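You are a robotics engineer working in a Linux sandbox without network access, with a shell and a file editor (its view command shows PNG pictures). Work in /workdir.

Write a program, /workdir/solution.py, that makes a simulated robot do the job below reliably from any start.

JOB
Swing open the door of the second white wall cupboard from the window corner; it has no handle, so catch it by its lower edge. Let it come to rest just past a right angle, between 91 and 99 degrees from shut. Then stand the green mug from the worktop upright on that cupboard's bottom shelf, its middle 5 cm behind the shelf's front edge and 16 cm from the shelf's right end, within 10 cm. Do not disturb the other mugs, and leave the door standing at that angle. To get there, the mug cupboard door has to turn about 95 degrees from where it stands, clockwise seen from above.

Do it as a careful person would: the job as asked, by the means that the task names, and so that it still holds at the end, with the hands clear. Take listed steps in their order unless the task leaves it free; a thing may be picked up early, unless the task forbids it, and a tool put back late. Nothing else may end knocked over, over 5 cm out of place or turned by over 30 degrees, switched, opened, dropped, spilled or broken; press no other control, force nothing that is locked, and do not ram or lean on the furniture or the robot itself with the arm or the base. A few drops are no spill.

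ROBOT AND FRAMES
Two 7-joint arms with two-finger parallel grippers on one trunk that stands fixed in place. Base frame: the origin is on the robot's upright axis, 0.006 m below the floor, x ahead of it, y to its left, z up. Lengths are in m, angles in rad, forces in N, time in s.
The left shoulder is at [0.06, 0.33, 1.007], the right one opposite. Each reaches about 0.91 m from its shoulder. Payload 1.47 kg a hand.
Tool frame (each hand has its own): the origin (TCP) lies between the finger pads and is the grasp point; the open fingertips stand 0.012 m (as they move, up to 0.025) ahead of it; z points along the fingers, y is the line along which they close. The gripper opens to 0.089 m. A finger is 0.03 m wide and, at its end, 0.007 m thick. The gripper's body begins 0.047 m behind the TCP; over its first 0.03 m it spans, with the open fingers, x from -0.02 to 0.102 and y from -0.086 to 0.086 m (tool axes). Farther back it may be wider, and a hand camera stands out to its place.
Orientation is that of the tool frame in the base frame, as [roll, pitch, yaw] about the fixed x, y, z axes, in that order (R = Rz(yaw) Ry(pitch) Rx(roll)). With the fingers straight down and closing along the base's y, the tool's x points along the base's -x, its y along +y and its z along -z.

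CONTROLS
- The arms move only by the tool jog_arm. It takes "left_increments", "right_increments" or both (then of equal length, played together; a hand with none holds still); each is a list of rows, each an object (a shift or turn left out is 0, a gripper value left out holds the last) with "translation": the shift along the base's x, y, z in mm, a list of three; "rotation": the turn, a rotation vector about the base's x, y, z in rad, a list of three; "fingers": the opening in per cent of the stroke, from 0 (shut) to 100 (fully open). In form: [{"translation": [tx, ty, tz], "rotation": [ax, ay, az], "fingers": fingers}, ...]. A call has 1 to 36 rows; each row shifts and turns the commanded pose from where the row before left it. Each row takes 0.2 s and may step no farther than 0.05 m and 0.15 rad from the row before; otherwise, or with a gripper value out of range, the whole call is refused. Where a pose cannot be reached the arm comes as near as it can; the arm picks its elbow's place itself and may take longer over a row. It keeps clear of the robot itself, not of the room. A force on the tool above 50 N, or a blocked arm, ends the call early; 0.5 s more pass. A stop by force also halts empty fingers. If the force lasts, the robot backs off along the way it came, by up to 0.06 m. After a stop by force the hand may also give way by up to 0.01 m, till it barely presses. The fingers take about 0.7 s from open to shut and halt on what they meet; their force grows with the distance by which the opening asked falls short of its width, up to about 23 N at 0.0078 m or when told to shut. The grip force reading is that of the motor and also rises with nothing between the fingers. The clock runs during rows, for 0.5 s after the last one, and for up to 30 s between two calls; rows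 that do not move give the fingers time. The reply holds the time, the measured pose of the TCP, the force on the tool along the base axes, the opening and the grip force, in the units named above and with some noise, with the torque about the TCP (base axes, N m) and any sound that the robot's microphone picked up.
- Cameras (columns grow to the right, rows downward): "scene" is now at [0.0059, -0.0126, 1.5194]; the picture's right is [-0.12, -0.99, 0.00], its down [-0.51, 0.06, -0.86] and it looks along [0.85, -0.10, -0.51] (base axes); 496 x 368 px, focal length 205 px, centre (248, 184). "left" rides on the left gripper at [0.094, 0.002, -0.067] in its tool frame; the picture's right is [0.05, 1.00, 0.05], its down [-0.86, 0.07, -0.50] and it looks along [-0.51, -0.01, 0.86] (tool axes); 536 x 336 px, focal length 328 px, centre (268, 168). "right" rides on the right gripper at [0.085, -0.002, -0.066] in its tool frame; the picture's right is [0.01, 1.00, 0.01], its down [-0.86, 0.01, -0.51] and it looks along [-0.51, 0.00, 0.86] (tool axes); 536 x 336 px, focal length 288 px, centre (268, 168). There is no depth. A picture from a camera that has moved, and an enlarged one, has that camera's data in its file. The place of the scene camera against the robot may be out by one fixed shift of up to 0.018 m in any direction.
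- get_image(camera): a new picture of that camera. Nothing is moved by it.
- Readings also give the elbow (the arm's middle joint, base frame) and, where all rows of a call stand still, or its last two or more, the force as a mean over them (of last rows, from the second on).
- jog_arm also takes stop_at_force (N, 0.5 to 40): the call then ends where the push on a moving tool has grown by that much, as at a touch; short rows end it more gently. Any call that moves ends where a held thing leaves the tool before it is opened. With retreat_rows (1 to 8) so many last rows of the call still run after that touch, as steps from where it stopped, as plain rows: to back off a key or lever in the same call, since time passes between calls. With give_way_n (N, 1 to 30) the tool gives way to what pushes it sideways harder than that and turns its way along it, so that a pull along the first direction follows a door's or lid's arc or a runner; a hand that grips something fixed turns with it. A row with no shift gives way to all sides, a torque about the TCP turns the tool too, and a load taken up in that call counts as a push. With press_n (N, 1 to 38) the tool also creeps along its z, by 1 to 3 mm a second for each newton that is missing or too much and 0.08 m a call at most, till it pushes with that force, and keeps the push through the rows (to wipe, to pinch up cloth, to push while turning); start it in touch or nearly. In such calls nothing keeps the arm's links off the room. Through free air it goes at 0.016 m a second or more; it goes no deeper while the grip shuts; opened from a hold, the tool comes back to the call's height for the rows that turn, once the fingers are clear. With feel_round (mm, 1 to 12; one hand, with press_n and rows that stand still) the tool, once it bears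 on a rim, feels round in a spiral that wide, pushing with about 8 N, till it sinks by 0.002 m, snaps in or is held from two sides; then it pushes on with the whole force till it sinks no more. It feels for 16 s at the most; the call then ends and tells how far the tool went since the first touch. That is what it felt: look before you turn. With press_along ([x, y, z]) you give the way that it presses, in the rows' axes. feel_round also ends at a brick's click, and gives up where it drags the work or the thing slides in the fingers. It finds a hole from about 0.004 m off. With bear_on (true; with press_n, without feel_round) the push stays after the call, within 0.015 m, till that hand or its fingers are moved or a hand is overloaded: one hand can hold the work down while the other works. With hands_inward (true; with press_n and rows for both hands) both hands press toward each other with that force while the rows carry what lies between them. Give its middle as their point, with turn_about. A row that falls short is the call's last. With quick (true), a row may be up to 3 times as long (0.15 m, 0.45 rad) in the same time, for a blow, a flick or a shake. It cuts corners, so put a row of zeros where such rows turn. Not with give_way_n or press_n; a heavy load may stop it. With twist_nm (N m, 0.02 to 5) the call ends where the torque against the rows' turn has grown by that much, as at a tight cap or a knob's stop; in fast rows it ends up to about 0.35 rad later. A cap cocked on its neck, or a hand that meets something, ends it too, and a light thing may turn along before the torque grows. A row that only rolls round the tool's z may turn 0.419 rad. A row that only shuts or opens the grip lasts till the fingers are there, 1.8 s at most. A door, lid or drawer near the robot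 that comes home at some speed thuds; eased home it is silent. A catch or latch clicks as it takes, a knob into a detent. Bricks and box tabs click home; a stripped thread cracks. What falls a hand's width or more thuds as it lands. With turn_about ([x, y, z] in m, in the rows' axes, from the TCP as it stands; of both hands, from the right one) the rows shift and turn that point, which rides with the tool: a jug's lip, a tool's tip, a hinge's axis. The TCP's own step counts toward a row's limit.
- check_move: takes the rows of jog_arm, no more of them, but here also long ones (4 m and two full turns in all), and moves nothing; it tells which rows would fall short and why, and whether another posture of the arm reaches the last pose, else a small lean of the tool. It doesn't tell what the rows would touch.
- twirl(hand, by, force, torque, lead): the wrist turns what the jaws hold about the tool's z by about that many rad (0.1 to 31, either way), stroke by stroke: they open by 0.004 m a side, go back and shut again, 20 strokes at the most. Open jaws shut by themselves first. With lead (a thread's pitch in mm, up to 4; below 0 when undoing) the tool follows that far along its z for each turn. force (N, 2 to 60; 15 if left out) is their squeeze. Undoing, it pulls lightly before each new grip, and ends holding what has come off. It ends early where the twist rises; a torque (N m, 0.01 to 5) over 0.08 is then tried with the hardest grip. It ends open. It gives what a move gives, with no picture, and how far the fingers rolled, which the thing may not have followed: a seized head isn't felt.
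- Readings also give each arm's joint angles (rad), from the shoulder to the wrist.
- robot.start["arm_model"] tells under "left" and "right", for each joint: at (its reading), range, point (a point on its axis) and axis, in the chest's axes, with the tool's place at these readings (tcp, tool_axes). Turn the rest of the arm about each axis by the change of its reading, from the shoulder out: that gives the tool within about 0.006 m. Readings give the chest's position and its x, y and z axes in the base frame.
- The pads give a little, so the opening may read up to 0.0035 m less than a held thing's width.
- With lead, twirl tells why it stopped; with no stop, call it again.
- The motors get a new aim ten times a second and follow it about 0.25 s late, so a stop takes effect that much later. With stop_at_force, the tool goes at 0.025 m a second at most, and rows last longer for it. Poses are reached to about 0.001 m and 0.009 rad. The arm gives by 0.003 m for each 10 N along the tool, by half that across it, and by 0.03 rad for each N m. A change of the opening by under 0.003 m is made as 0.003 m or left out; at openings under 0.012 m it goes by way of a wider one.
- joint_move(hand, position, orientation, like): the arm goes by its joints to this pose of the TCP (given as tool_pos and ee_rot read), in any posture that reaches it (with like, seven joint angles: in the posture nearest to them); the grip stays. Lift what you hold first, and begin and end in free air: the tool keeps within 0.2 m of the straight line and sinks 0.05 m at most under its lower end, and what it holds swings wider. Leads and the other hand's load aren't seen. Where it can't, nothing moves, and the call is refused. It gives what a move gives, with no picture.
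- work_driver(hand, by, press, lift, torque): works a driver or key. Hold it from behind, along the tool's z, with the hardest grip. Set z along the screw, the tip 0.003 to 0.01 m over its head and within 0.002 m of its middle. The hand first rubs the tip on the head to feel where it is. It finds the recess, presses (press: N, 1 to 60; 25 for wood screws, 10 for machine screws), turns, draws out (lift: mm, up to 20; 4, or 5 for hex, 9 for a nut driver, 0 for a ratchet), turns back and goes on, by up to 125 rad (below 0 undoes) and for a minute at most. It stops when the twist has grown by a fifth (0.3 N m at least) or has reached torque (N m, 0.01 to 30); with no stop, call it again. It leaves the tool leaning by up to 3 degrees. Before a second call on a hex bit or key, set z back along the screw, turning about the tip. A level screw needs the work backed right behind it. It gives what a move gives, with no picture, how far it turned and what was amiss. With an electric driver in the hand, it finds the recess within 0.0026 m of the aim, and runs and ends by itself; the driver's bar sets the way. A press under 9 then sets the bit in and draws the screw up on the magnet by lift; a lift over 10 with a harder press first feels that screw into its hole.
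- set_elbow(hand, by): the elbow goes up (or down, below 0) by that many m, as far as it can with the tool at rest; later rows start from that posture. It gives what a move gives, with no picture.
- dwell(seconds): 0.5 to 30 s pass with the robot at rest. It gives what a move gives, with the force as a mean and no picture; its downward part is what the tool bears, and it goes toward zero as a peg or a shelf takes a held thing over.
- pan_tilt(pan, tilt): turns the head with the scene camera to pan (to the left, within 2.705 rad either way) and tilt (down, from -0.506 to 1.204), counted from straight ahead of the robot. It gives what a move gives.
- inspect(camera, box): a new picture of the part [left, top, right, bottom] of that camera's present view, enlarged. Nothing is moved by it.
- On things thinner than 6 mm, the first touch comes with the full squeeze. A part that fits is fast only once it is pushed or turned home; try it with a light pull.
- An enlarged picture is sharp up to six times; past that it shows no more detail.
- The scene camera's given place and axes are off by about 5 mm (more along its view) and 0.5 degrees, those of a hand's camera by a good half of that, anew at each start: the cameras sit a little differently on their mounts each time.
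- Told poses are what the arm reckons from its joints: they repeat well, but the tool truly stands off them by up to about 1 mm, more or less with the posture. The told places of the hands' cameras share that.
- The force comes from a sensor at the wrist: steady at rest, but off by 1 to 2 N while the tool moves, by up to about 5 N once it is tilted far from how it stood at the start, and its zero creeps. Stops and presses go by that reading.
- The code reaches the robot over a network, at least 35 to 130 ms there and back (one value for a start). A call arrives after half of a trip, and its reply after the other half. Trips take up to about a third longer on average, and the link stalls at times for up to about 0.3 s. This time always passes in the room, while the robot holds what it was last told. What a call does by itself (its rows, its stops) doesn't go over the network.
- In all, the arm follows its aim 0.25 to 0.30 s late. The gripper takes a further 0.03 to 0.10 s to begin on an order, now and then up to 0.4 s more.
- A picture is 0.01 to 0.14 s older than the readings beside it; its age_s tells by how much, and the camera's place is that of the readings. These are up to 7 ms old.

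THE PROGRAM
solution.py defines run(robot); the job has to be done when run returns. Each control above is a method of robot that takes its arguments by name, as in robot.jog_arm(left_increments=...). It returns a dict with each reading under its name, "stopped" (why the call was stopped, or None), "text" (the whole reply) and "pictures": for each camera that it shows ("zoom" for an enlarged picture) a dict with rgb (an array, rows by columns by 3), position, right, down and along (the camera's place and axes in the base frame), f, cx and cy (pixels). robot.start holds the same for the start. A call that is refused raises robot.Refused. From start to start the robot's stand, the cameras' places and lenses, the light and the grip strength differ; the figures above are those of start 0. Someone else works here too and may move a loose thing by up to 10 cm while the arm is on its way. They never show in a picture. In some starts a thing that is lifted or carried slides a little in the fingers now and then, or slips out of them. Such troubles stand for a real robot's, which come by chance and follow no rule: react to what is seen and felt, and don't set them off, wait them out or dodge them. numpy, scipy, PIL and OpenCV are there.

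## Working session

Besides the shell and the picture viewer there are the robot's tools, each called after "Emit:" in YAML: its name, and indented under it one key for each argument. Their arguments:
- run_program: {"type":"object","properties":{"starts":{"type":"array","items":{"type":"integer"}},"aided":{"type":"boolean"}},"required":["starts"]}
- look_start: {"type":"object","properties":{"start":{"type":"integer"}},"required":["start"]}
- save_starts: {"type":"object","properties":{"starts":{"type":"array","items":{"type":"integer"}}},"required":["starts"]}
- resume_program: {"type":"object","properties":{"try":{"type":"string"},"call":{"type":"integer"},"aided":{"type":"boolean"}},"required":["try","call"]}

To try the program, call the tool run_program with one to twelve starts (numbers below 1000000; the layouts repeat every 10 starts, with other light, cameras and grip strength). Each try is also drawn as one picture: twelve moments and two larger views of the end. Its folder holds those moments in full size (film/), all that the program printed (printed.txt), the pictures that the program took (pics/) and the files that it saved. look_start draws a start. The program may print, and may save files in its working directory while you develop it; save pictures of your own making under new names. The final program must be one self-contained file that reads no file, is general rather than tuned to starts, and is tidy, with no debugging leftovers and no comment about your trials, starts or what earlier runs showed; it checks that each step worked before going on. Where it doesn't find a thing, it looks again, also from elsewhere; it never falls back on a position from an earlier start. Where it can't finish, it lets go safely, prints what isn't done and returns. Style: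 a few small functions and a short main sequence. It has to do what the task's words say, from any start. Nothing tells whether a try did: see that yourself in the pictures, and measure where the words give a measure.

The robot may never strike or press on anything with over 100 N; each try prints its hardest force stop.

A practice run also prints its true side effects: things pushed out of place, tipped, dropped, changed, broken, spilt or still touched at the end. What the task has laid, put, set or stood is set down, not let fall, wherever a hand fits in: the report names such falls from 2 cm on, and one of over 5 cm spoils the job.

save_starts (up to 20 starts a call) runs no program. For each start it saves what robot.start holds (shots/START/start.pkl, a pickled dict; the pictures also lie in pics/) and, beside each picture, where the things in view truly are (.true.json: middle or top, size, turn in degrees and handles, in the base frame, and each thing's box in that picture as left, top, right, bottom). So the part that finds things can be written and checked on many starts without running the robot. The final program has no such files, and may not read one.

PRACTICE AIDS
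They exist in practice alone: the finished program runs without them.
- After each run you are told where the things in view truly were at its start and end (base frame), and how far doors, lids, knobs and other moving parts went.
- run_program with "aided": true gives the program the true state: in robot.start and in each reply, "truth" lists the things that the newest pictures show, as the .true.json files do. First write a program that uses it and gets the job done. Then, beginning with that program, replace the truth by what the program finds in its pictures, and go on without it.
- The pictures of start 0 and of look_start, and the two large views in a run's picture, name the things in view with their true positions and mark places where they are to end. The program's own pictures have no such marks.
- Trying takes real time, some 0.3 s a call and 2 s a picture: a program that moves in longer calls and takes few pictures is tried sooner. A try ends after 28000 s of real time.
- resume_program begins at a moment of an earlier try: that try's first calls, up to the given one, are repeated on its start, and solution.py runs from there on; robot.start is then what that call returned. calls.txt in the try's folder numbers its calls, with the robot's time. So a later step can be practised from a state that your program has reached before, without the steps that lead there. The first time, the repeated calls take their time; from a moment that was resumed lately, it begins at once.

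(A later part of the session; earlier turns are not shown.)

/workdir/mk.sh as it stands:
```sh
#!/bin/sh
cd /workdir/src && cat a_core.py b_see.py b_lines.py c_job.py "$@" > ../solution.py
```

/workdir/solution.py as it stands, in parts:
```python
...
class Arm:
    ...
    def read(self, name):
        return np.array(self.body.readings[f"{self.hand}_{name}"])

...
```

```bash
cd /workdir && cat src/b_see.py src/b_lines.py
```

```text
# ---------------------------------------------------------------- seeing

class View:
    """A picture with its camera."""

    def __init__(self, picture):
        self.rgb = np.asarray(picture["rgb"], np.float32)
        self.light = np.log(cv2.GaussianBlur(self.rgb.mean(-1), (0, 0), 0.6) + 10)
        self.eye, self.focal = np.array(picture["position"]), picture["f"]
        axes = Rotation.from_matrix([picture["right"], picture["down"], picture["along"]]).as_matrix()
        self.lens = np.array([[self.focal, 0, picture["cx"] - 0.5], [0, self.focal, picture["cy"] - 0.5], [0, 0, 1]]) @ axes

    def project(self, points):
        seen = (points - self.eye) @ self.lens.T
        return seen[..., :2] / np.maximum(seen[..., 2:], 1e-3)

    def rays(self, pixels):
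        rays = np.insert(pixels, 2, 1, axis=-1) @ inv(self.lens).T
        return rays / norm(rays, axis=-1, keepdims=True)


def colours(view):
    """Red, green and blue as shares of the picture's white."""
    rgb = cv2.GaussianBlur(view.rgb, (0, 0), 0.8)
    return np.moveaxis(rgb / np.median(rgb[rgb.min(-1) >= np.median(rgb.min(-1))], axis=0), -1, 0)


def green_share(view):
    """How green each pixel is, from 0 to 1, and where it is too dark to tell."""
    red, green, blue = colours(view)
    excess = ((green - np.maximum(red, blue)) / (green + 0.15)).astype(np.float32)
    share = np.clip(2 * excess / np.maximum(cv2.dilate(excess, np.ones((5, 5))), 0.12) - 0.5, 0, 1)
    dark = cv2.dilate(np.uint8(green < 0.2), np.ones((3, 3))) > 0
    return share * ~dark, dark


def see_free_worktop(view, frame):
    """How far each cell of the worktop is from the wall and from what a hand's camera shows on it, the mug aside."""
    things = (colours(view).min(0) < 0.3) & (cv2.dilate(green_share(view)[0], np.ones((41, 41))) < 1)
    things[int(0.6 * len(things)):] = False     # the hand's own fingers
    taken = map_coordinates(things, view.project(apply(frame, CELLS)).T[::-1], order=0).T
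    taken = binary_propagation(binary_erosion(taken, iterations=3), np.ones((3, 3)), taken)
    taken[-1] = True
    return CELL * distance_transform_edt(~taken)


class MugOutline:
    """A green patch in a picture, cut out and scaled down, to lay poses of the mug over."""

    def __init__(self, view, share, dark, box):
        self.view, self.scale = view, 80 / max(box[2:4])
        self.corner, self.size = box[:2] - 20 / self.scale, (box[2:4] * self.scale).astype(int) + 40
        cut = self.scale * np.column_stack([np.eye(2), -self.corner])
        self.known = cv2.warpAffine(1 - dark.astype(np.float32), cut, self.size) > 0.99
        self.seen = cv2.warpAffine(share, cut, self.size) * self.known

    def drawn(self, mug):
        """Where the mug would show green."""
        def pixels(points):
            places = (self.view.project(apply(mug, points)) - self.corner) * self.scale
            return np.clip(16 * (3 * places + 1), -1e5, 1e5).astype(np.int32)

        eye, canvas = apply(inv(mug), self.view.eye), np.zeros(3 * self.size[::-1], np.uint8)
        thickness = int(min(0.03 * self.scale * self.view.focal / norm(eye), 200)) + 1
        cv2.polylines(canvas, [pixels(MUG_HANDLE)], False, 255, thickness, shift=4)
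        body = np.vstack([RING * radius + [0, 0, height] for radius, height in MUG_OUTLINE])
        cv2.fillConvexPoly(canvas, cv2.convexHull(pixels(body)), 255, shift=4)
        if eye[2] > MUG_HEIGHT:
            cv2.fillConvexPoly(canvas, pixels(RING * MUG_MOUTH + [0, 0, MUG_HEIGHT]), 0, shift=4)
        return cv2.resize(canvas, self.size, interpolation=cv2.INTER_AREA) * self.known / np.float32(255)

    def misfit(self, mug, blur=1):
        """Drawn less seen green; wide gaps in the green count little, as glare makes them."""
        lack = self.drawn(mug) - self.seen
        lack -= 0.8 * np.maximum(0, cv2.morphologyEx(lack, cv2.MORPH_OPEN, np.ones((5, 5))))
        return cv2.GaussianBlur(lack, (0, 0), blur)[::2, ::2].ravel()

    def doubt(self, mug):
        """The misfit as a share of all the green."""
        return (self.misfit(mug) ** 2).sum() / (cv2.GaussianBlur(self.seen, (0, 0), 1)[::2, ::2] ** 2).sum()

    def laid_over(self, mug, distance):
        """The mug shifted so that it shows as large as the patch, and at its place."""
        aim = self.size / 2
        for _ in range(4):
            mug = shifted(mug, self.view.eye + distance * self.view.rays(self.corner + aim / self.scale) - apply(mug, MUG_MIDDLE))
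            corner, size = np.reshape(cv2.boundingRect(np.uint8(self.drawn(mug) > 0.3)), (2, 2))
            aim = aim + (self.size - size) / 2 - corner
            distance *= (size.sum() + 1) / (self.size.sum() - 80)
        return mug

    def fitted(self, mug):
        """The best pose near the given one, found from coarse to fine."""
        def moved(change):
            turn = pose(change[:3] / 1000)
            turn[:3, :3] = Rotation.from_rotvec(change[3:] / 50).as_matrix()
            return mug @ pose(MUG_MIDDLE) @ turn @ pose(-MUG_MIDDLE)

        def misfit(change, blur):
            return self.misfit(moved(change), blur)

        def slopes(change, blur):
            return np.transpose([misfit(change + step, blur) - misfit(change - step, blur) for step in np.eye(6)]) / 2

        for blur in (5, 1):
            mug = moved(least_squares(misfit, np.zeros(6), slopes, x_scale=3, ftol=3e-3, max_nfev=15, args=[blur]).x)
        return mug

    def best(self, distance, guess):
        """The pose that fits best. One near a guess is preferred, and a hidden handle stays as it was guessed."""
        spins = turns(0, 360, 12)[:, 0]
        starts = [sorted((self.laid_over(mug, distance) for mug in spins @ rest), key=self.doubt)[:2] for rest in RESTS]
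        free = min(map(self.fitted, np.concatenate(starts)), key=self.doubt)
        free = self.fitted(min(free @ spins, key=self.doubt))
        if guess is None:
            return free
        sunk = min(guess @ shifts(-UP, 0.01, 0.05, 0.003), key=self.doubt)
        led = min(map(self.fitted, (guess, sunk, self.laid_over(guess, distance))), key=self.doubt)
        mug = led if self.doubt(led) < 2 * self.doubt(free) else free
        x, y, _, _ = inv(mug) @ guess[:, 0]
        unturned = mug @ pose(yaw=np.degrees(np.arctan2(y, x)))
        return unturned if self.doubt(unturned) < 1.2 * self.doubt(mug) else mug


def see_mug(view, near, reach, guess=None):
    """The green mug's pose if it shows within reach of a point, else None."""
    share, dark = green_share(view)
    _, labels, boxes, middles = cv2.connectedComponentsWithStats(cv2.dilate(np.uint8(share > 0.5), np.ones((15, 15))))
    boxes, distance = boxes + (7, 7, -14, -14, 0), norm(near - view.eye)
    close = norm(np.cross(view.rays(middles), near - view.eye), axis=1) < reach + MUG_HEIGHT / 2
    large = boxes[:, 2:4].max(1) > 0.5 * MUG_HEIGHT * view.focal / (distance + reach / 2)
    for label in sorted(1 + np.flatnonzero((close & large)[1:]), key=lambda label: -boxes[label, 4])[:3]:
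        outline = MugOutline(view, share * (labels == label), dark, boxes[label])
        mug = outline.best(distance, guess)
        if outline.doubt(mug) < 0.25 and norm(apply(mug, MUG_MIDDLE) - near) < reach:
            return mug
    return None


def contrast(view, frames, start, end, seam=False):
    """How well a line of each frame shows, up to 1: as a dark seam, or as an edge that is brighter on its right."""
    pixels = view.project(np.linspace(start, end, 40) @ frames[..., :3, :3].swapaxes(-1, -2) + frames[..., None, :3, 3])
    along = np.gradient(pixels, axis=-2)
    aside = along[..., ::-1] * [-1, 1] / norm(along, axis=-1, keepdims=True) * (3 if seam else 1)
    left, middle, right = (map_coordinates(view.light, (pixels + side * aside).T[::-1], order=1, cval=np.nan).T
                           for side in (-1, 0, 1))
    rise = np.nan_to_num(np.minimum(left, right) - middle if seam else right - left)
    return (rise / (abs(rise) + (0.03 if seam else 0.1))).mean(-1)


def clearest(view, frames, start, end, seam=False):
    """The frame in which a line shows best, and how well."""
    frames = frames.reshape(-1, 4, 4)
    scores = contrast(view, frames, start, end, seam)
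    return frames[scores.argmax()], scores.max()


def turns(*span):
    return np.array([[pose(yaw=angle)] for angle in np.arange(*span)])


def shifts(direction, *span):
    return np.array([pose(length * direction) for length in np.arange(*span)])


def see_cupboard(view):
    """The cupboard's frame from the row's edges, its end at the corner and the door's two seams, or None."""
    heading, edge = np.degrees(np.arctan2(view.lens[2, 1], view.lens[2, 0])), (2 * LEFT, -0.5 * LEFT)
    top, _ = clearest(view, pose(view.eye, heading) @ turns(-70, 30) @ pose(INWARD) @ shifts(UP, 0.5, 1.5, 0.005), *edge)
    top, _ = clearest(view, top @ turns(-2, 2, 0.1) @ shifts(UP, -0.03, 0.03, 0.001), *edge)
    seams = top @ shifts(LEFT, -1, 2, 0.002)
    peaks, _ = find_peaks(contrast(view, seams, -0.03 * UP, -0.8 * UP, seam=True), height=0.25, distance=30)
    for free, hinge in pairwise(seams[peaks]):
        top = shifted(hinge, (hinge[:3, 3] - view.eye) * (DOOR_WIDTH / norm(hinge - free) - 1))
        first_door, past_corner = (contrast(view, top, (left + 0.3) * LEFT, left * LEFT) for left in (0.1, 0.65))
        frame = shifted(top, -DOOR_HEIGHT * UP)
        _, lower_edge = clearest(view, frame @ shifts(UP, -0.04, 0.03, 0.002), -LEFT, 0.5 * LEFT)
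        if first_door > 0.45 > past_corner and view.project(apply(top, LEFT))[0] > 0 and lower_edge > 0.1:
            return frame
    return None


def see_corner(view, frame):
    """The cupboard's frame at its known height, bettered by a close look up at the door's lower corner."""
    corner = pose((0.004, -DOOR_WIDTH, -LIP))
    places = frame @ corner @ turns(-3, 3, 0.1) @ shifts(INWARD, -0.04, 0.04, 0.0005)
    place, edge = clearest(view, places, -0.05 * LEFT, 0.2 * LEFT)
    place, seam = clearest(view, place @ shifts(LEFT, -0.04, 0.04, 0.0005), 0.02 * UP, 0.1 * UP, seam=True)
    return place @ inv(corner) if min(edge, seam) > 0.5 else frame


def see_door(view, frame):
    """The door's angle from the run of its top edge, 0 where its seam shows it shut, or None."""
    tops = frame @ turns(-110, -10, 0.25) @ shifts(UP, DOOR_HEIGHT - 0.04, DOOR_HEIGHT + 0.04, 0.002)
    scores = abs(contrast(view, tops, (0.02, -0.02, 0), (0.02, 0.03 - DOOR_WIDTH, 0))).max(1)
    if scores.max() > 0.46:
        return 110 - 0.25 * scores.argmax()
    seams = frame @ shifts(LEFT, -DOOR_WIDTH - 0.03, -DOOR_WIDTH + 0.03, 0.002)
    return 0.0 if clearest(view, seams, 0.3 * UP, 0.85 * UP, seam=True)[1] > 0.75 else None
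```

```bash
cd /workdir && cat src/c_job.py
```

```text
# ---------------------------------------------------------------- the door

def find_cupboard(body):
    """Turn the head to and fro until the cupboard shows."""
    pan = body.readings["head pan, tilt"][0]
    for turn in (0, -0.15, 0.15, -0.35, 0.35, -0.7, 0.7, -1.1, 1.1, -1.5, 1.5):
        body.call("pan_tilt", pan=np.clip(pan + turn, -2.7, 2.7), tilt=-0.15)
        frame = see_cupboard(body.look("scene"))
        if frame is not None:
            return Room(frame)
    raise Unfinished("the cupboard is not in sight")


def find_door(body, room):
    """The door's angle, as the head sees it."""
    for spot in ((-0.25, -0.1, 0.55), (-0.1, -0.3, 0.7), (-0.4, 0, 0.7)):
        body.face(apply(room.frame, spot))
        angle = see_door(body.look("scene"), room.frame)
        if angle is not None:
            return angle
    raise Unfinished("the door's angle cannot be made out")


def hooked(room, angle, radius, yaw, depth, height=0.0):
    """The hand's pose with the tip of its shut fingers so deep behind the door's face at this angle."""
    return room.frame @ pose(apply(pose(yaw=-angle), [depth, -radius, height]), yaw, 60) @ inv(pose(HOOK))


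def swing_way(room, end, radius, first_yaw, last_yaw):
    """From free air under the lower edge, up beside it, along the door's arc, and down away from it."""
    side, first_radius = np.sign(end - room.door), DOOR_WIDTH - 0.075
    first = [hooked(room, room.door, first_radius, first_yaw, *spot)
             for spot in ((0.055 * side, -0.09), (-0.04, -0.05), (0.055 * side, -0.05), (0.055 * side, 0))]
    if room.door == 0:
        first[0] = room.frame @ pose((-0.11, -DOOR_WIDTH - 0.045, -0.06), 60, 75)     # looks up at the door's corner
    else:
        first[1] = first[0]
    arc = [hooked(room, room.door + part * (end - room.door), first_radius + early * (radius - first_radius),
                  first_yaw + early * (last_yaw - first_yaw), 0.012 * side)
           for part, early in zip(np.linspace(0, 1, 11), np.minimum(1, np.linspace(0, 1.6, 11)))]
    return first + arc + [hooked(room, end, radius, last_yaw, 0.05 * side, height) for height in (-0.02, -0.1)]


def swings(arm, room):
    """This arm's swings toward the goal, which they need not reach: their settings, ways and prices."""
    x, y, _ = apply(inv(room.frame), arm.pivots[0])
    bearing, shut = np.degrees(np.arctan2(0.03 - y, -0.42 - x)), room.door == 0
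    ends = [end for end in (DOOR_GOAL, DOOR_GOAL - 1.5, 80, 65) if end == DOOR_GOAL or end > room.door + 20]
    settings = [(end, DOOR_WIDTH - inset, 60 if shut else bearing + turn, bearing + turn)
                for end, inset, turn in product(ends, (0.075, 0.13, 0.19) if shut else (0.075,), (-20, 0, 20, 35))]
    return settings, [swing_way(room, *each) for each in settings], [2 * (DOOR_GOAL - each[0]) for each in settings]


def feel_cupboard(arm, room, way):
    """Look at the shut door's corner and touch the underside behind it, to place the cupboard exactly."""
    view = arm.body.look(arm.hand)
    if not (arm.move(way[1:3], stop_at_force=10) and arm.touch(way[3], 0.035 * UP)):
        arm.move(way[2::-1])
        raise Unfinished("the cupboard's underside is not where it was seen")
    room.frame = see_corner(view, shifted(room.frame, (arm.tool()[2, 3] - way[3][2, 3] - 0.002) * UP))


def swing(body, room):
    """Hook the door's lower edge and lead it toward the goal, as far as the better arm gets."""
    arm = min(body.right, body.left, key=lambda arm: plan(arm, room, *swings(arm, room)[1:], DOOR_GOAL)[0])
    settings, ways, prices = swings(arm, room)
    arm.grip(0)
    index = travel(arm, room, ways, prices, DOOR_GOAL)
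    if index is None:
        raise Unfinished("no hand gets under the door")
    if room.door == 0:
        feel_cupboard(arm, room, ways[index])
    else:
        arm.move(ways[index][1:3])
    way = swing_way(room, *settings[index])
    if arm.move(way[3:5], 0.01) and arm.move(way[5:-3], 0.015) and arm.move(way[-3:-2], 0.004):
        arm.move(way[-2:], 0.007)
    else:
        arm.move([shifted(arm.tool(), -0.06 * UP)], 0.01)


def park(arm, room):
    """Bring the hand back to where it rested at first."""
    if apart(arm.tool(), arm.rest, 0.05):
        travel(arm, room, [[arm.rest]])


def open_door(body, room):
    """Swing the door until it is seen to stand at its goal."""
    for tries in range(5):
        if abs(room.door - DOOR_GOAL) < 2.7:
            return park(body.left, room)
        if tries < 4:
            park(body.right, room)
            park(body.left, room)
            swing(body, room)
            room.door = find_door(body, room)
    raise Unfinished(f"the door stands at {room.door:.0f} degrees")


# ---------------------------------------------------------------- the mug

def find_mug(arm, room):
    """Look down on the worktop from one place after another until the mug shows, and note what stands round it."""
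    for place in ((-0.12, -0.5), (-0.15, -0.8), (-0.2, -0.25), (-0.05, -0.6)):
        spot = room.frame @ pose((*place, WORKTOP) + MUG_MIDDLE)
        lookouts = [[spot @ pose(yaw=yaw, lean=lean, roll=180) @ pose((0.11, 0, -0.27))]
                    for yaw, lean in product((0, 20, 40), (110, 120))]
        if travel(arm, room, lookouts) is not None:
            view = arm.body.look(arm.hand)
            mug = see_mug(view, spot[:3, 3], 0.2)
            if mug is not None and abs(apply(mug, MUG_MIDDLE)[2] - spot[2, 3]) < 0.03:
                room.free = see_free_worktop(view, room.frame)
                return mug
    raise Unfinished("the green mug is not in sight on the worktop")


def watch(arm, mug, reach):
    """The mug's pose as the hand's camera sees it now, or None where it is not within reach of the given one."""
    return see_mug(arm.body.look(arm.hand), apply(mug, MUG_MIDDLE), reach, mug)


def approach_way(room, mug, hold):
    """From free air to a look at the mug, over it if it stands, then to just before it, and round it."""
    before = mug @ hold @ pose((0, 0, -0.065))
    over = before @ pose(np.multiply((0.05, 0, -0.035), mug[2, 2]))
    return [room.in_front(over), over, before, mug @ hold]


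def carry_places(room, mug, hold, yaw, aside):
    """The mug's poses: up, round the cupboard's lower edge, in with the hand heading at yaw, and onto the shelf."""
    lifted = shifted(mug, 0.03 * UP)
    clear = shifted(room.in_front(lifted @ hold), 0.04 * UP) @ inv(hold)
    goal = room.frame @ pose(MUG_GOAL - aside * LEFT, yaw - np.degrees(np.arctan2(hold[1, 2], hold[0, 2])))
    inside = shifted(goal, 0.03 * UP)
    before = shifted(inside, room.frame[:3, :3] @ [-0.2, -0.09 * np.tan(np.radians(yaw)), 0])
    return np.array([mug, lifted, clear, *line(clear, before, 5), *line(before, inside, 2), goal])


def grips(room, mug):
    """The level grips from opposite the mug's handle: their settings, their ways to the shelf and out, and prices."""
    holds = [pose((0, 0, MUG_HEIGHT - 0.027), turn, 90 + tilt, 180) @ pose((0, 0, -0.002))
             for turn, tilt in product((-55, -40, -20, 0, 20, 40, 55), (5, 13, 22))]
    settings = list(product([hold for hold in holds if abs((mug @ hold)[2, 1]) < 0.35], (0, 15, 28), (0, 0.03)))
    carries = [(each[0], carry_places(room, mug, *each)) for each in settings]
    ways = [[*approach_way(room, mug, hold), *places[1:] @ hold, *approach_way(room, places[-1], hold)[2::-2]]
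            for hold, places in carries]
    return settings, ways, [80 * aside for _, _, aside in settings]


def close_in(arm, room, mug, hold):
    """Bring the fingers round the mug, looking after each step; gives its last pose and whether they are there."""
    passed = [arm.tool()]
    for step, slack in enumerate((0.025, 0.007, 0.01), 1):
        reached = arm.move([approach_way(room, mug, hold)[step]], 0.01, stop_at_force=5)
        expected, mug = mug, watch(arm, mug, 0.15)
        if not reached or mug is None or apart(mug @ hold, expected @ hold, slack, 0.3):
            arm.move(passed[::-1])
            return mug, False
        passed.append(arm.tool())
    return mug, True


def let_go(arm, room, hold):
    arm.grip(100)
    arm.move(approach_way(room, arm.tool() @ inv(hold), hold)[2::-2])


def take_mug(arm, room):
    """Grip the mug on the worktop, following it if it is moved; gives the places to carry it through, and the hold."""
    mug = None
    arm.grip(100)
    for _ in range(10):
        mug = find_mug(arm, room) if mug is None else mug
        settings, ways, prices = grips(room, mug)
        index = travel(arm, room, ways, prices) if ways else None
        if index is None:
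            raise Unfinished("the green mug is out of reach")
        hold = settings[index][0]
        mug, between_fingers = close_in(arm, room, mug, hold)
        if between_fingers:
            arm.grip(0)
            if arm.holds_mug():
                return carry_places(room, arm.tool() @ inv(hold), *settings[index]), hold
            let_go(arm, room, hold)
            mug = None
    raise Unfinished("the green mug cannot be gripped")


def carry(arm, room, places, first_hold):
    """Carry the mug onto the shelf, watching how it sits in the fingers; put it back if it slides far or is held up."""
    hold, last = first_hold, len(places) - 2
    for step in range(1, last + 1):
        guard = {"stop_at_force": 8} if step >= last - 1 else {}
        going = arm.move([places[step] @ hold], **guard) and arm.holds_mug()
        mug = watch(arm, arm.tool() @ inv(hold), 0.08)
        hold = hold if mug is None else inv(mug) @ arm.tool()
        if not going or apart(hold, first_hold, 0.02, 0.35):
            break
    if not (going and step == last and arm.touch(places[-1] @ hold, -0.015 * UP)):
        if arm.holds_mug() and step > 1:
            arm.move(places[step - 1:0:-1] @ hold)
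        if arm.holds_mug():
            arm.touch(places[0] @ hold, -0.025 * UP)
    if arm.holds_mug():
        let_go(arm, room, hold)
    else:
        arm.move([shifted(room.in_front(arm.tool()), rise * UP) for rise in (0, 0.05)])


def shelve_mug(arm, room):
    """Take the mug to the shelf until it is seen to stand there."""
    for _ in range(6):
        places, hold = take_mug(arm, room)
        carry(arm, room, places, hold)
        mug = watch(arm, places[-1], 0.06)
        if mug is not None and mug[2, 2] > 0.98 and abs(mug[2, 3] - places[-1][2, 3]) < 0.02:
            return
    raise Unfinished("the green mug does not stand on the shelf")


def run(robot):
    body = Body(robot)
    left_to_do = "the door and the mug"
    try:
        room = find_cupboard(body)
        open_door(body, room)
        left_to_do = "the mug"
        shelve_mug(body.right, room)
        left_to_do = "the door"
        room.door = find_door(body, room)
        open_door(body, room)
        print(f"Done: the mug stands on the shelf and the door at {room.door:.0f} degrees.")
    except (Unfinished, robot.Refused) as reason:
        print(f"Not done: {left_to_do}; {reason}.")
```

```bash
cd /workdir && ./mk.sh && python3 - <<'E'
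import ast,re,collections
src=open('solution.py').read()
t=ast.parse(src)
loads=collections.Counter()
for n in ast.walk(t):
    if isinstance(n,ast.Name) and isinstance(n.ctx,ast.Load): loads[n.id]+=1
    if isinstance(n,ast.Attribute) and isinstance(n.ctx,ast.Load): loads[n.attr]+=1
defs=set()
for n in ast.walk(t):
    if isinstance(n,(ast.FunctionDef,ast.ClassDef)): defs.add(n.name)
    if isinstance(n,ast.Name) and isinstance(n.ctx,ast.Store): defs.add(n.id)
    if isinstance(n,ast.Attribute) and isinstance(n.ctx,ast.Store): defs.add(n.attr)
    if isinstance(n,ast.alias): defs.add(n.asname or n.name)
    if isinstance(n,ast.arg): defs.add(n.arg)
print("unused:",sorted(d for d in defs if not loads[d]))
# per function unused locals/args
for f in ast.walk(t):
    if isinstance(f,ast.FunctionDef):
        st={n.id for n in ast.walk(f) if isinstance(n,ast.Name) and isinstance(n.ctx,ast.Store)}|{a.arg for a in f.args.args}
        ld={n.id for n in ast.walk(f) if isinstance(n,ast.Name) and isinstance(n.ctx,ast.Load)}
        u=st-ld-{'_'}
        if u: print(f.name,u)
print(len(src.splitlines()),"lines; longest",max(map(len,src.splitlines())))
print(re.findall(r'.*(?:print\(|open\(|truth|pickle|imwrite|import ).*',src))
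E
ls /workdir; ls /workdir/runs 2>/dev/null | tail -5
```

```text
unused: ['_', '__init__', 'run']
752 lines; longest 130
['from itertools import accumulate, pairwise, product', 'import cv2', 'import numpy as np', 'from numpy.linalg import inv, norm', 'from scipy.ndimage import binary_erosion, binary_propagation, distance_transform_edt, map_coordinates', 'from scipy.optimize import least_squares', 'from scipy.signal import find_peaks', 'from scipy.spatial.transform import Rotation', '        print(f"Done: the mug stands on the shelf and the door at {room.door:.0f} degrees.")', '        print(f"Not done: {left_to_do}; {reason}.")']
dev
mk.sh
old
pics
runs
shots
solution.py
src
start0
053_start197
053_start210
053_start68
053_start69
053_start80
```

Emit:
run_program:
  starts: [300,311,322,333,344,355,366,377,388,399,604213,771458]

```text
start 300: the program ran to its end; ended at 156 s after 61 calls; force stops 0; side effects: none; picture: runs/054_start300/film.png
truly, at the start (base frame, m): mug cupboard door middle [0.828, -0.242, 1.796], turned to 0.0 degrees (shut 0.0, open 100.0); mug middle [0.565, -0.387, 0.962], turned -40.0 degrees
truly, at the end (base frame, m): mug cupboard door middle [0.79, 0.158, 1.796], turned to 93.0 degrees (shut 0.0, open 100.0); mug middle [0.809, -0.397, 1.405], turned 32.0 degrees; teacup middle [0.779, -0.429, 1.686], turned -101.0 degrees; mug middle [0.908, -0.259, 1.405], turned -129.0 degrees; teacup middle [0.864, -0.319, 1.686], turned -89.0 degrees; mug middle [0.892, -0.457, 1.405], turned -131.0 degrees; mug middle [0.995, -0.334, 1.405], turned -128.0 degrees; kettle lid middle [0.816, -0.232, 1.131], turned to -0.0 degrees (shut 0.0, open 82.0); teacup middle [0.91, -0.483, 1.686], turned -131.0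 degrees; teacup middle [0.99, -0.32, 1.686], turned -159.0 degrees; mug middle [1.007, -0.139, 1.405], turned -130.0 degrees
truly, parts that move: mug cupboard door turns from 0 (shut) to 100 (open) degrees: 0 at the start, 0 to 93 on the way, 93 at the end; kettle lid turns from 0 (shut) to 82 (open) degrees: -0 at the start, -0 to -0 on the way, -0 at the end; kettle switch turns from 0 (shut) to 14 (open) degrees: 0 at the start, 0 to 0 on the way, 0 at the end; dishwasher start button slides from 0 (shut) to 2 (open) mm: -0 at the start, -0 to -0 on the way, -0 at the end
Done: the mug stands on the shelf and the door at 93 degrees.

start 311: the program ran to its end; ended at 168 s after 61 calls; force stops 0; side effects: none; picture: runs/054_start311/film.png
truly, at the start (base frame, m): mug cupboard door middle [0.386, -0.839, 1.784], turned to 0.0 degrees (shut 0.0, open 100.0); mug middle [0.105, -0.73, 0.95], turned -90.0 degrees
truly, at the end (base frame, m): mug cupboard door middle [0.676, -0.553, 1.784], turned to 94.5 degrees (shut 0.0, open 100.0); mug middle [0.287, -0.918, 1.393], turned -19.0 degrees; teacup middle [0.228, -0.936, 1.674], turned -148.0 degrees; mug middle [0.424, -0.912, 1.393], turned -179.0 degrees; teacup middle [0.369, -0.912, 1.674], turned 137.0 degrees; mug middle [0.262, -1.027, 1.393], turned 179.0 degrees; mug middle [0.422, -1.027, 1.393], turned -178.0 degrees; kettle lid middle [0.386, -0.824, 1.119], turned to -0.0 degrees (shut 0.0, open 82.0); mug middle [0.58, -0.911, 1.393], turned -180.0 degrees; teacup middle [0.219, -1.073, 1.674], turned 142.0 degrees; teacup middle [0.556, -0.927, 1.674], turned 158.0 degrees
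truly, parts that move: mug cupboard door turns from 0 (shut) to 100 (open) degrees: 0 at the start, 0 to 94.5 on the way, 94.5 at the end; kettle lid turns from 0 (shut) to 82 (open) degrees: -0 at the start, -0 to -0 on the way, -0 at the end; dishwasher program dial turns from 0 (shut) to 240 (open) degrees: 0 at the start, 0 to 0 on the way, 0 at the end; kettle switch turns from 0 (shut) to 14 (open) degrees: 0 at the start, 0 to 0 on the way, 0 at the end
Done: the mug stands on the shelf and the door at 94 degrees.

start 322: the program ran to its end; ended at 197 s after 86 calls; force stops 0; side effects: none; picture: runs/054_start322/film.png
truly, at the start (base frame, m): mug cupboard door middle [0.423, -0.829, 1.797], turned to 0.0 degrees (shut 0.0, open 100.0); mug middle [0.138, -0.734, 0.964], turned -87.0 degrees
truly, at the end (base frame, m): mug cupboard door middle [0.697, -0.529, 1.797], turned to 94.2 degrees (shut 0.0, open 100.0); mug middle [0.326, -0.912, 1.407], turned -31.0 degrees; teacup middle [0.311, -0.91, 1.688], turned -178.0 degrees; mug middle [0.465, -0.899, 1.407], turned -176.0 degrees; teacup middle [0.448, -0.887, 1.688], turned 169.0 degrees; mug middle [0.309, -1.022, 1.407], turned -178.0 degrees; teacup middle [0.278, -1.018, 1.688], turned 179.0 degrees; mug middle [0.469, -1.014, 1.407], turned -175.0 degrees; teacup middle [0.411, -1.019, 1.688], turned 128.0 degrees; mug middle [0.62, -0.89, 1.407], turned -177.0 degrees; kettle lid middle [0.422, -0.814, 1.133], turned to -0.0 degrees (shut 0.0, open 82.0); teacup middle [0.596, -0.899, 1.688], turned -164.0 degrees
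truly, parts that move: mug cupboard door turns from 0 (shut) to 100 (open) degrees: 0 at the start, 0 to 94.2 on the way, 94.2 at the end; kettle lid turns from 0 (shut) to 82 (open) degrees: -0 at the start, -0 to -0 on the way, -0 at the end; dishwasher program dial turns from 0 (shut) to 240 (open) degrees: 0 at the start, 0 to 0 on the way, 0 at the end; kettle switch turns from 0 (shut) to 14 (open) degrees: 0 at the start, 0 to 0 on the way, 0 at the end
Done: the mug stands on the shelf and the door at 95 degrees.

start 333: the program ran to its end; ended at 152 s after 61 calls; force stops 0; side effects: none; picture: runs/054_start333/film.png
truly, at the start (base frame, m): mug cupboard door middle [0.812, -0.327, 1.794], turned to 0.0 degrees (shut 0.0, open 100.0); mug middle [0.534, -0.444, 0.96], turned -46.0 degrees
truly, at the end (base frame, m): mug cupboard door middle [0.822, 0.081, 1.794], turned to 94.8 degrees (shut 0.0, open 100.0); mug middle [0.795, -0.444, 1.403], turned 26.0 degrees; teacup middle [0.726, -0.489, 1.684], turned -155.0 degrees; mug middle [0.889, -0.353, 1.403], turned -135.0 degrees; teacup middle [0.882, -0.38, 1.684], turned -126.0 degrees; mug middle [0.853, -0.548, 1.403], turned -137.0 degrees; mug middle [0.968, -0.436, 1.403], turned -134.0 degrees; kettle lid middle [0.801, -0.316, 1.129], turned to -0.0 degrees (shut 0.0, open 82.0); teacup middle [0.914, -0.528, 1.684], turned -99.0 degrees; mug middle [1.0, -0.244, 1.403], turned -136.0 degrees; teacup middle [0.989, -0.251, 1.684], turned -150.0 degrees
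truly, parts that move: mug cupboard door turns from 0 (shut) to 100 (open) degrees: 0 at the start, 0 to 94.8 on the way, 94.8 at the end; kettle lid turns from 0 (shut) to 82 (open) degrees: -0 at the start, -0 to -0 on the way, -0 at the end; kettle switch turns from 0 (shut) to 14 (open) degrees: 0 at the start, 0 to 0 on the way, 0 at the end; dishwasher start button slides from 0 (shut) to 2 (open) mm: -0 at the start, -0 to -0 on the way, -0 at the end
Done: the mug stands on the shelf and the door at 95 degrees.

start 344: the program ran to its end; ended at 167 s after 69 calls; force stops 0; side effects: none; picture: runs/054_start344/film.png
truly, at the start (base frame, m): mug cupboard door middle [0.441, -0.833, 1.792], turned to 0.0 degrees (shut 0.0, open 100.0); mug middle [0.154, -0.742, 0.958], turned -86.0 degrees
truly, at the end (base frame, m): mug cupboard door middle [0.714, -0.529, 1.792], turned to 95.0 degrees (shut 0.0, open 100.0); mug middle [0.354, -0.91, 1.401], turned -29.0 degrees; teacup middle [0.287, -0.912, 1.682], turned -165.0 degrees; mug middle [0.484, -0.902, 1.401], turned -175.0 degrees; teacup middle [0.474, -0.904, 1.682], turned -178.0 degrees; mug middle [0.33, -1.028, 1.401], turned -177.0 degrees; teacup middle [0.348, -1.019, 1.682], turned 163.0 degrees; mug middle [0.49, -1.017, 1.401], turned -175.0 degrees; mug middle [0.639, -0.891, 1.401], turned -176.0 degrees; kettle lid middle [0.44, -0.817, 1.127], turned to -0.0 degrees (shut 0.0, open 82.0); teacup middle [0.468, -1.021, 1.682], turned 129.0 degrees; teacup middle [0.637, -0.894, 1.682], turned -174.0 degrees
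truly, parts that move: mug cupboard door turns from 0 (shut) to 100 (open) degrees: 0 at the start, 0 to 95 on the way, 95 at the end; kettle lid turns from 0 (shut) to 82 (open) degrees: -0 at the start, -0 to -0 on the way, -0 at the end; kettle switch turns from 0 (shut) to 14 (open) degrees: 0 at the start, 0 to 0 on the way, 0 at the end; dishwasher program dial turns from 0 (shut) to 240 (open) degrees: 0 at the start, 0 to 0 on the way, 0 at the end
Done: the mug stands on the shelf and the door at 95 degrees.

start 355: the program ran to its end; ended at 147 s after 61 calls; force stops 0; side effects: none; picture: runs/054_start355/film.png
truly, at the start (base frame, m): mug cupboard door middle [0.43, -0.728, 1.781], turned to 0.0 degrees (shut 0.0, open 100.0); mug middle [0.141, -0.643, 0.947], turned -85.0 degrees; kettle lid middle [0.428, -0.713, 1.116], turned to -0.0 degrees (shut 0.0, open 82.0)
truly, at the end (base frame, m): mug cupboard door middle [0.697, -0.419, 1.781], turned to 95.0 degrees (shut 0.0, open 100.0); mug middle [0.333, -0.822, 1.39], turned -30.0 degrees; teacup middle [0.272, -0.817, 1.671], turned -149.0 degrees; mug middle [0.474, -0.797, 1.39], turned -174.0 degrees; teacup middle [0.449, -0.8, 1.671], turned 163.0 degrees; mug middle [0.322, -0.925, 1.39], turned -176.0 degrees; mug middle [0.482, -0.912, 1.39], turned -173.0 degrees; teacup middle [0.379, -0.944, 1.671], turned -148.0 degrees; teacup middle [0.603, -0.786, 1.671], turned -157.0 degrees; kettle lid middle [0.428, -0.713, 1.116], turned to -0.0 degrees (shut 0.0, open 82.0)
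truly, parts that move: mug cupboard door turns from 0 (shut) to 100 (open) degrees: 0 at the start, 0 to 95 on the way, 95 at the end; kettle lid turns from 0 (shut) to 82 (open) degrees: -0 at the start, -0 to -0 on the way, -0 at the end; kettle switch turns from 0 (shut) to 14 (open) degrees: 0 at the start, 0 to 0 on the way, 0 at the end
Done: the mug stands on the shelf and the door at 95 degrees.

start 366: the program ran to its end; ended at 207 s after 86 calls; force stops 0; side effects: none; picture: runs/054_start366/film.png
truly, at the start (base frame, m): mug cupboard door middle [0.767, -0.417, 1.786], turned to 0.0 degrees (shut 0.0, open 100.0); mug middle [0.481, -0.509, 0.952], turned -51.0 degrees
truly, at the end (base frame, m): mug cupboard door middle [0.812, -0.012, 1.786], turned to 94.6 degrees (shut 0.0, open 100.0); mug middle [0.743, -0.541, 1.395], turned -7.0 degrees; mug middle [0.842, -0.449, 1.395], turned -140.0 degrees; teacup middle [0.685, -0.564, 1.676], turned -172.0 degrees; teacup middle [0.832, -0.491, 1.676], turned -115.0 degrees; mug middle [0.789, -0.64, 1.395], turned -142.0 degrees; mug middle [0.914, -0.539, 1.395], turned -139.0 degrees; kettle lid middle [0.757, -0.405, 1.121], turned to -0.0 degrees (shut 0.0, open 82.0); teacup middle [0.94, -0.361, 1.676], turned -135.0 degrees; teacup middle [0.807, -0.677, 1.676], turned -103.0 degrees; teacup middle [0.91, -0.572, 1.676], turned -119.0 degrees
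truly, parts that move: mug cupboard door turns from 0 (shut) to 100 (open) degrees: 0 at the start, 0 to 94.6 on the way, 94.6 at the end; kettle switch turns from 0 (shut) to 14 (open) degrees: 0 at the start, 0 to 0 on the way, 0 at the end; kettle lid turns from 0 (shut) to 82 (open) degrees: -0 at the start, -0 to -0 on the way, -0 at the end; dishwasher program dial turns from 0 (shut) to 240 (open) degrees: 0 at the start, 0 to 0 on the way, 0 at the end; dishwasher power button slides from 0 (shut) to 2 (open) mm: -0 at the start, -0 to -0 on the way, -0 at the end
Done: the mug stands on the shelf and the door at 95 degrees.

start 377: the program ran to its end; ended at 194 s after 86 calls; force stops 0; side effects: none; picture: runs/054_start377/film.png
truly, at the start (base frame, m): mug cupboard door middle [0.39, -0.798, 1.793], turned to 0.0 degrees (shut 0.0, open 100.0); mug middle [0.102, -0.712, 0.96], turned -85.0 degrees
truly, at the end (base frame, m): mug cupboard door middle [0.658, -0.49, 1.793], turned to 94.9 degrees (shut 0.0, open 100.0); mug middle [0.307, -0.878, 1.403], turned -27.0 degrees; teacup middle [0.232, -0.905, 1.684], turned -136.0 degrees; mug middle [0.434, -0.867, 1.403], turned -174.0 degrees; teacup middle [0.406, -0.887, 1.684], turned -138.0 degrees; mug middle [0.281, -0.995, 1.403], turned -176.0 degrees; teacup middle [0.306, -0.995, 1.684], turned -135.0 degrees; mug middle [0.441, -0.982, 1.403], turned -174.0 degrees; teacup middle [0.557, -0.871, 1.684], turned 172.0 degrees; mug middle [0.589, -0.854, 1.403], turned -175.0 degrees; kettle lid middle [0.389, -0.783, 1.129], turned to -0.0 degrees (shut 0.0, open 82.0)
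truly, parts that move: mug cupboard door turns from 0 (shut) to 100 (open) degrees: 0 at the start, 0 to 94.9 on the way, 94.9 at the end; kettle lid turns from 0 (shut) to 82 (open) degrees: -0 at the start, -0 to -0 on the way, -0 at the end; dishwasher program dial turns from 0 (shut) to 240 (open) degrees: 0 at the start, 0 to 0 on the way, 0 at the end; kettle switch turns from 0 (shut) to 14 (open) degrees: 0 at the start, 0 to 0 on the way, 0 at the end
Done: the mug stands on the shelf and the door at 96 degrees.

start 388: the program ran to its end; ended at 173 s after 71 calls; force stops 0; side effects: none; picture: runs/054_start388/film.png
truly, at the start (base frame, m): mug cupboard door middle [0.523, -0.748, 1.796], turned to 0.0 degrees (shut 0.0, open 100.0); mug middle [0.235, -0.661, 0.963], turned -85.0 degrees
truly, at the end (base frame, m): mug cupboard door middle [0.788, -0.44, 1.796], turned to 94.2 degrees (shut 0.0, open 100.0); mug middle [0.43, -0.838, 1.406], turned -43.0 degrees; teacup middle [0.372, -0.839, 1.686], turned -162.0 degrees; mug middle [0.567, -0.817, 1.406], turned -174.0 degrees; teacup middle [0.557, -0.819, 1.686], turned -177.0 degrees; mug middle [0.414, -0.944, 1.406], turned -176.0 degrees; mug middle [0.574, -0.932, 1.406], turned -174.0 degrees; teacup middle [0.398, -0.965, 1.686], turned -130.0 degrees; teacup middle [0.534, -0.918, 1.686], turned 139.0 degrees; mug middle [0.722, -0.803, 1.406], turned -175.0 degrees; kettle lid middle [0.522, -0.732, 1.131], turned to -0.0 degrees (shut 0.0, open 82.0); teacup middle [0.707, -0.818, 1.686], turned 178.0 degrees
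truly, parts that move: mug cupboard door turns from 0 (shut) to 100 (open) degrees: 0 at the start, 0 to 94.2 on the way, 94.2 at the end; kettle lid turns from 0 (shut) to 82 (open) degrees: -0 at the start, -0 to -0 on the way, -0 at the end; dishwasher program dial turns from 0 (shut) to 240 (open) degrees: 0 at the start, 0 to 0 on the way, 0 at the end; dishwasher power button slides from 0 (shut) to 2 (open) mm: -0 at the start, -0 to -0 on the way, -0 at the end; kettle switch turns from 0 (shut) to 14 (open) degrees: 0 at the start, 0 to 0 on the way, 0 at the end
Done: the mug stands on the shelf and the door at 94 degrees.

start 399: the program ran to its end; ended at 152 s after 61 calls; force stops 0; side effects: none; picture: runs/054_start399/film.png
truly, at the start (base frame, m): mug cupboard door middle [0.347, -0.799, 1.796], turned to 0.0 degrees (shut 0.0, open 100.0); mug middle [0.065, -0.694, 0.962], turned -89.0 degrees
truly, at the end (base frame, m): mug cupboard door middle [0.633, -0.508, 1.796], turned to 94.8 degrees (shut 0.0, open 100.0); mug middle [0.25, -0.881, 1.405], turned -33.0 degrees; mug middle [0.386, -0.87, 1.405], turned -178.0 degrees; teacup middle [0.185, -0.897, 1.686], turned 159.0 degrees; teacup middle [0.346, -0.884, 1.686], turned -133.0 degrees; mug middle [0.226, -0.988, 1.405], turned -180.0 degrees; mug middle [0.386, -0.986, 1.405], turned -177.0 degrees; teacup middle [0.518, -0.864, 1.686], turned 170.0 degrees; kettle lid middle [0.346, -0.783, 1.131], turned to -0.0 degrees (shut 0.0, open 82.0); teacup middle [0.203, -1.035, 1.686], turned 140.0 degrees; teacup middle [0.374, -1.016, 1.686], turned -178.0 degrees
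truly, parts that move: mug cupboard door turns from 0 (shut) to 100 (open) degrees: 0 at the start, 0 to 94.8 on the way, 94.8 at the end; dishwasher power button slides from 0 (shut) to 2 (open) mm: -0 at the start, -0 to -0 on the way, -0 at the end; kettle switch turns from 0 (shut) to 14 (open) degrees: 0 at the start, 0 to 0 on the way, 0 at the end; kettle lid turns from 0 (shut) to 82 (open) degrees: -0 at the start, -0 to -0 on the way, -0 at the end
Done: the mug stands on the shelf and the door at 94 degrees.

start 604213: the program ran to its end; ended at 158 s after 62 calls; force stops 0; side effects: none; picture: runs/054_start604213/film.png
truly, at the start (base frame, m): mug cupboard door middle [0.812, -0.327, 1.794], turned to 0.0 degrees (shut 0.0, open 100.0); mug middle [0.534, -0.444, 0.96], turned -46.0 degrees
truly, at the end (base frame, m): mug cupboard door middle [0.825, 0.083, 1.794], turned to 95.6 degrees (shut 0.0, open 100.0); mug middle [0.778, -0.468, 1.403], turned 10.0 degrees; teacup middle [0.726, -0.489, 1.684], turned -155.0 degrees; mug middle [0.889, -0.353, 1.403], turned -135.0 degrees; mug middle [0.853, -0.548, 1.403], turned -137.0 degrees; teacup middle [0.882, -0.38, 1.684], turned -126.0 degrees; mug middle [0.968, -0.436, 1.403], turned -134.0 degrees; kettle lid middle [0.801, -0.316, 1.129], turned to -0.0 degrees (shut 0.0, open 82.0); mug middle [1.0, -0.244, 1.403], turned -136.0 degrees; teacup middle [0.914, -0.528, 1.684], turned -99.0 degrees; teacup middle [0.989, -0.251, 1.684], turned -150.0 degrees
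truly, parts that move: mug cupboard door turns from 0 (shut) to 100 (open) degrees: 0 at the start, 0 to 95.6 on the way, 95.6 at the end; kettle lid turns from 0 (shut) to 82 (open) degrees: -0 at the start, -0 to -0 on the way, -0 at the end; kettle switch turns from 0 (shut) to 14 (open) degrees: 0 at the start, 0 to 0 on the way, 0 at the end; dishwasher start button slides from 0 (shut) to 2 (open) mm: -0 at the start, -0 to -0 on the way, -0 at the end
Done: the mug stands on the shelf and the door at 96 degrees.

start 771458: the program ran to its end; ended at 146 s after 61 calls; force stops 0; side effects: none; picture: runs/054_start771458/film.png
truly, at the start (base frame, m): mug cupboard door middle [0.523, -0.748, 1.796], turned to 0.0 degrees (shut 0.0, open 100.0); mug middle [0.235, -0.661, 0.963], turned -85.0 degrees
truly, at the end (base frame, m): mug cupboard door middle [0.792, -0.44, 1.796], turned to 95.1 degrees (shut 0.0, open 100.0); mug middle [0.429, -0.834, 1.406], turned -30.0 degrees; teacup middle [0.372, -0.839, 1.686], turned -162.0 degrees; mug middle [0.567, -0.817, 1.406], turned -174.0 degrees; teacup middle [0.557, -0.819, 1.686], turned -177.0 degrees; mug middle [0.414, -0.944, 1.406], turned -176.0 degrees; mug middle [0.574, -0.932, 1.406], turned -174.0 degrees; teacup middle [0.398, -0.965, 1.686], turned -130.0 degrees; teacup middle [0.534, -0.918, 1.686], turned 139.0 degrees; mug middle [0.722, -0.803, 1.406], turned -175.0 degrees; kettle lid middle [0.522, -0.732, 1.131], turned to -0.0 degrees (shut 0.0, open 82.0); teacup middle [0.707, -0.818, 1.686], turned 178.0 degrees
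truly, parts that move: mug cupboard door turns from 0 (shut) to 100 (open) degrees: 0 at the start, 0 to 95.1 on the way, 95.1 at the end; kettle lid turns from 0 (shut) to 82 (open) degrees: -0 at the start, -0 to -0 on the way, -0 at the end; dishwasher program dial turns from 0 (shut) to 240 (open) degrees: 0 at the start, 0 to 0 on the way, 0 at the end; kettle switch turns from 0 (shut) to 14 (open) degrees: 0 at the start, 0 to 0 on the way, 0 at the end
Done: the mug stands on the shelf and the door at 95 degrees.
```

View /workdir/runs/054_start322/film.png

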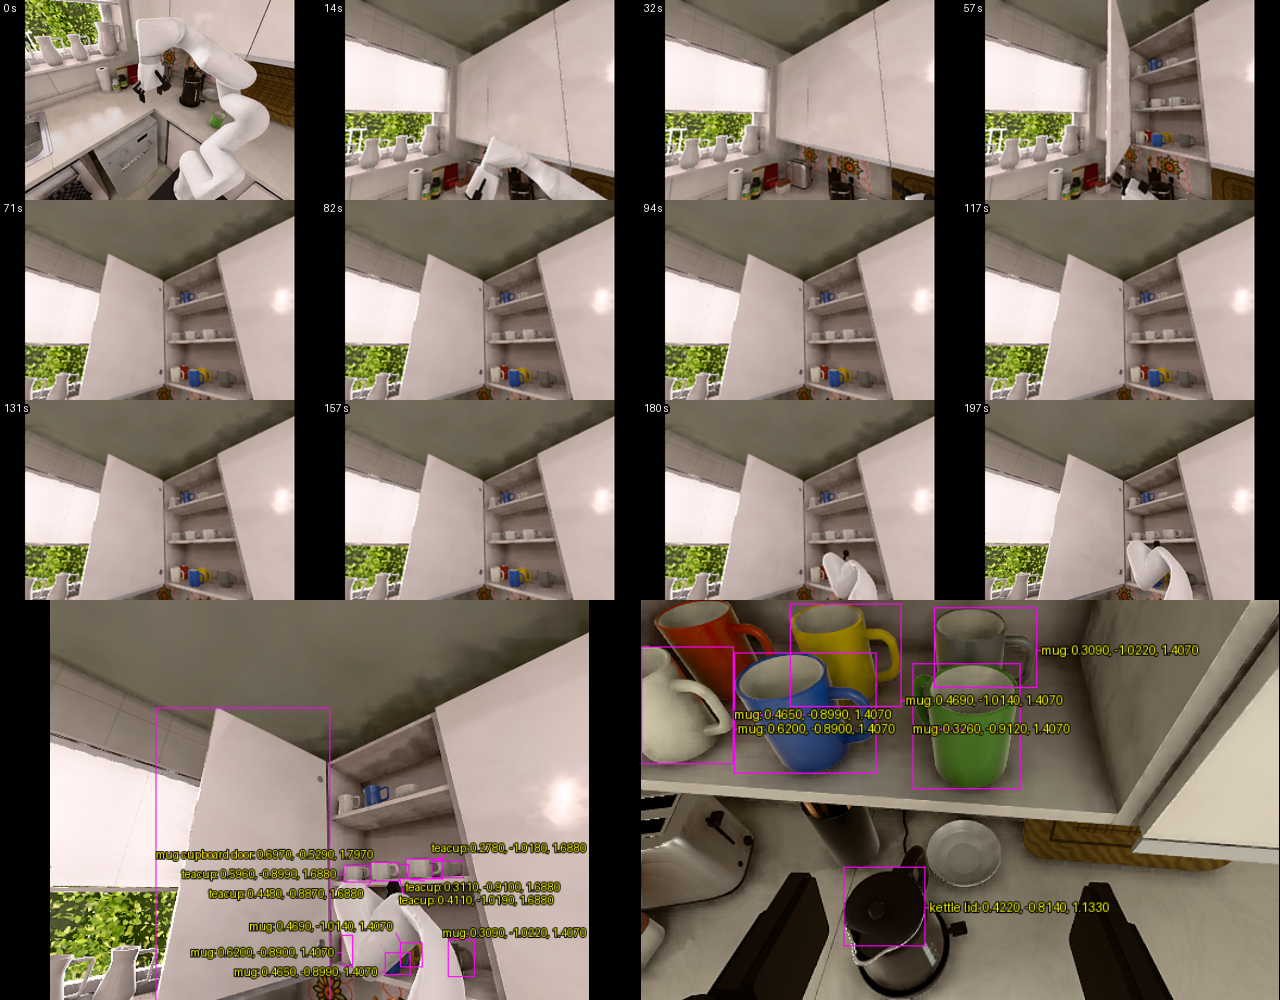

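```bash
cd /workdir && ls runs/054_start322 runs/054_start322/pics && cut -c1-170 runs/054_start322/calls.txt | sed -n 25,90p
```

```text
runs/054_start322:
calls.txt
film
film.png
pics
printed.txt
solution.py

runs/054_start322/pics:
000_left.json
000_left.png
000_right.json
000_right.png
000_scene.json
000_scene.png
002_scene.json
002_scene.png
013_right.json
013_right.png
027_scene.json
027_scene.png
037_right.json
037_right.png
046_right.json
046_right.png
049_right.json
049_right.png
051_right.json
051_right.png
055_right.json
055_right.png
060_right.json
060_right.png
068_right.json
068_right.png
077_right.json
077_right.png
079_right.json
079_right.png
082_right.json
082_right.png
085_right.json
085_right.png
087_right.json
087_right.png
089_right.json
089_right.png
092_right.json
092_right.png
094_right.json
094_right.png
096_right.json
096_right.png
098_right.json
098_right.png
101_right.json
101_right.png
103_right.json
103_right.png
108_right.json
108_right.png
110_scene.json
110_scene.png
25 87.7 s get_image
26 93.9 s jog_arm
27 97.0 s jog_arm
28 98.6 s jog_arm
29 101.8 s jog_arm
30 105.4 s jog_arm
31 106.3 s jog_arm
32 106.5 s get_image
33 110.3 s jog_arm
34 110.5 s get_image
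35 114.5 s jog_arm
36 114.7 s get_image
37 117.0 s jog_arm
38 118.1 s jog_arm
39 118.2 s get_image
40 120.4 s jog_arm
41 121.5 s jog_arm
42 123.7 s jog_arm
43 123.9 s get_image
44 124.8 s jog_arm
45 127.6 s jog_arm
46 129.4 s jog_arm
47 131.1 s jog_arm
48 132.7 s jog_arm
49 134.4 s jog_arm
50 134.6 s get_image
51 139.5 s jog_arm
52 141.2 s jog_arm
53 142.9 s jog_arm
54 144.7 s jog_arm
55 147.2 s jog_arm
56 148.0 s jog_arm
57 148.2 s get_image
58 152.2 s jog_arm
59 152.6 s get_image
60 156.6 s jog_arm
61 156.7 s get_image
62 158.9 s jog_arm
63 160.0 s jog_arm
64 160.1 s get_image
65 161.9 s jog_arm
66 162.1 s get_image
67 164.4 s jog_arm
68 164.5 s get_image
69 166.9 s jog_arm
70 167.0 s get_image
71 169.2 s jog_arm
72 169.4 s get_image
73 171.7 s jog_arm
74 171.9 s get_image
75 174.1 s jog_arm
76 174.3 s get_image
77 179.6 s jog_arm
78 179.8 s get_image
79 185.1 s jog_arm
80 185.3 s get_image
81 190.7 s jog_arm
82 191.8 s jog_arm
83 195.1 s jog_arm
84 195.2 s get_image
85 197.1 s pan_tilt
86 197.2 s get_image
```

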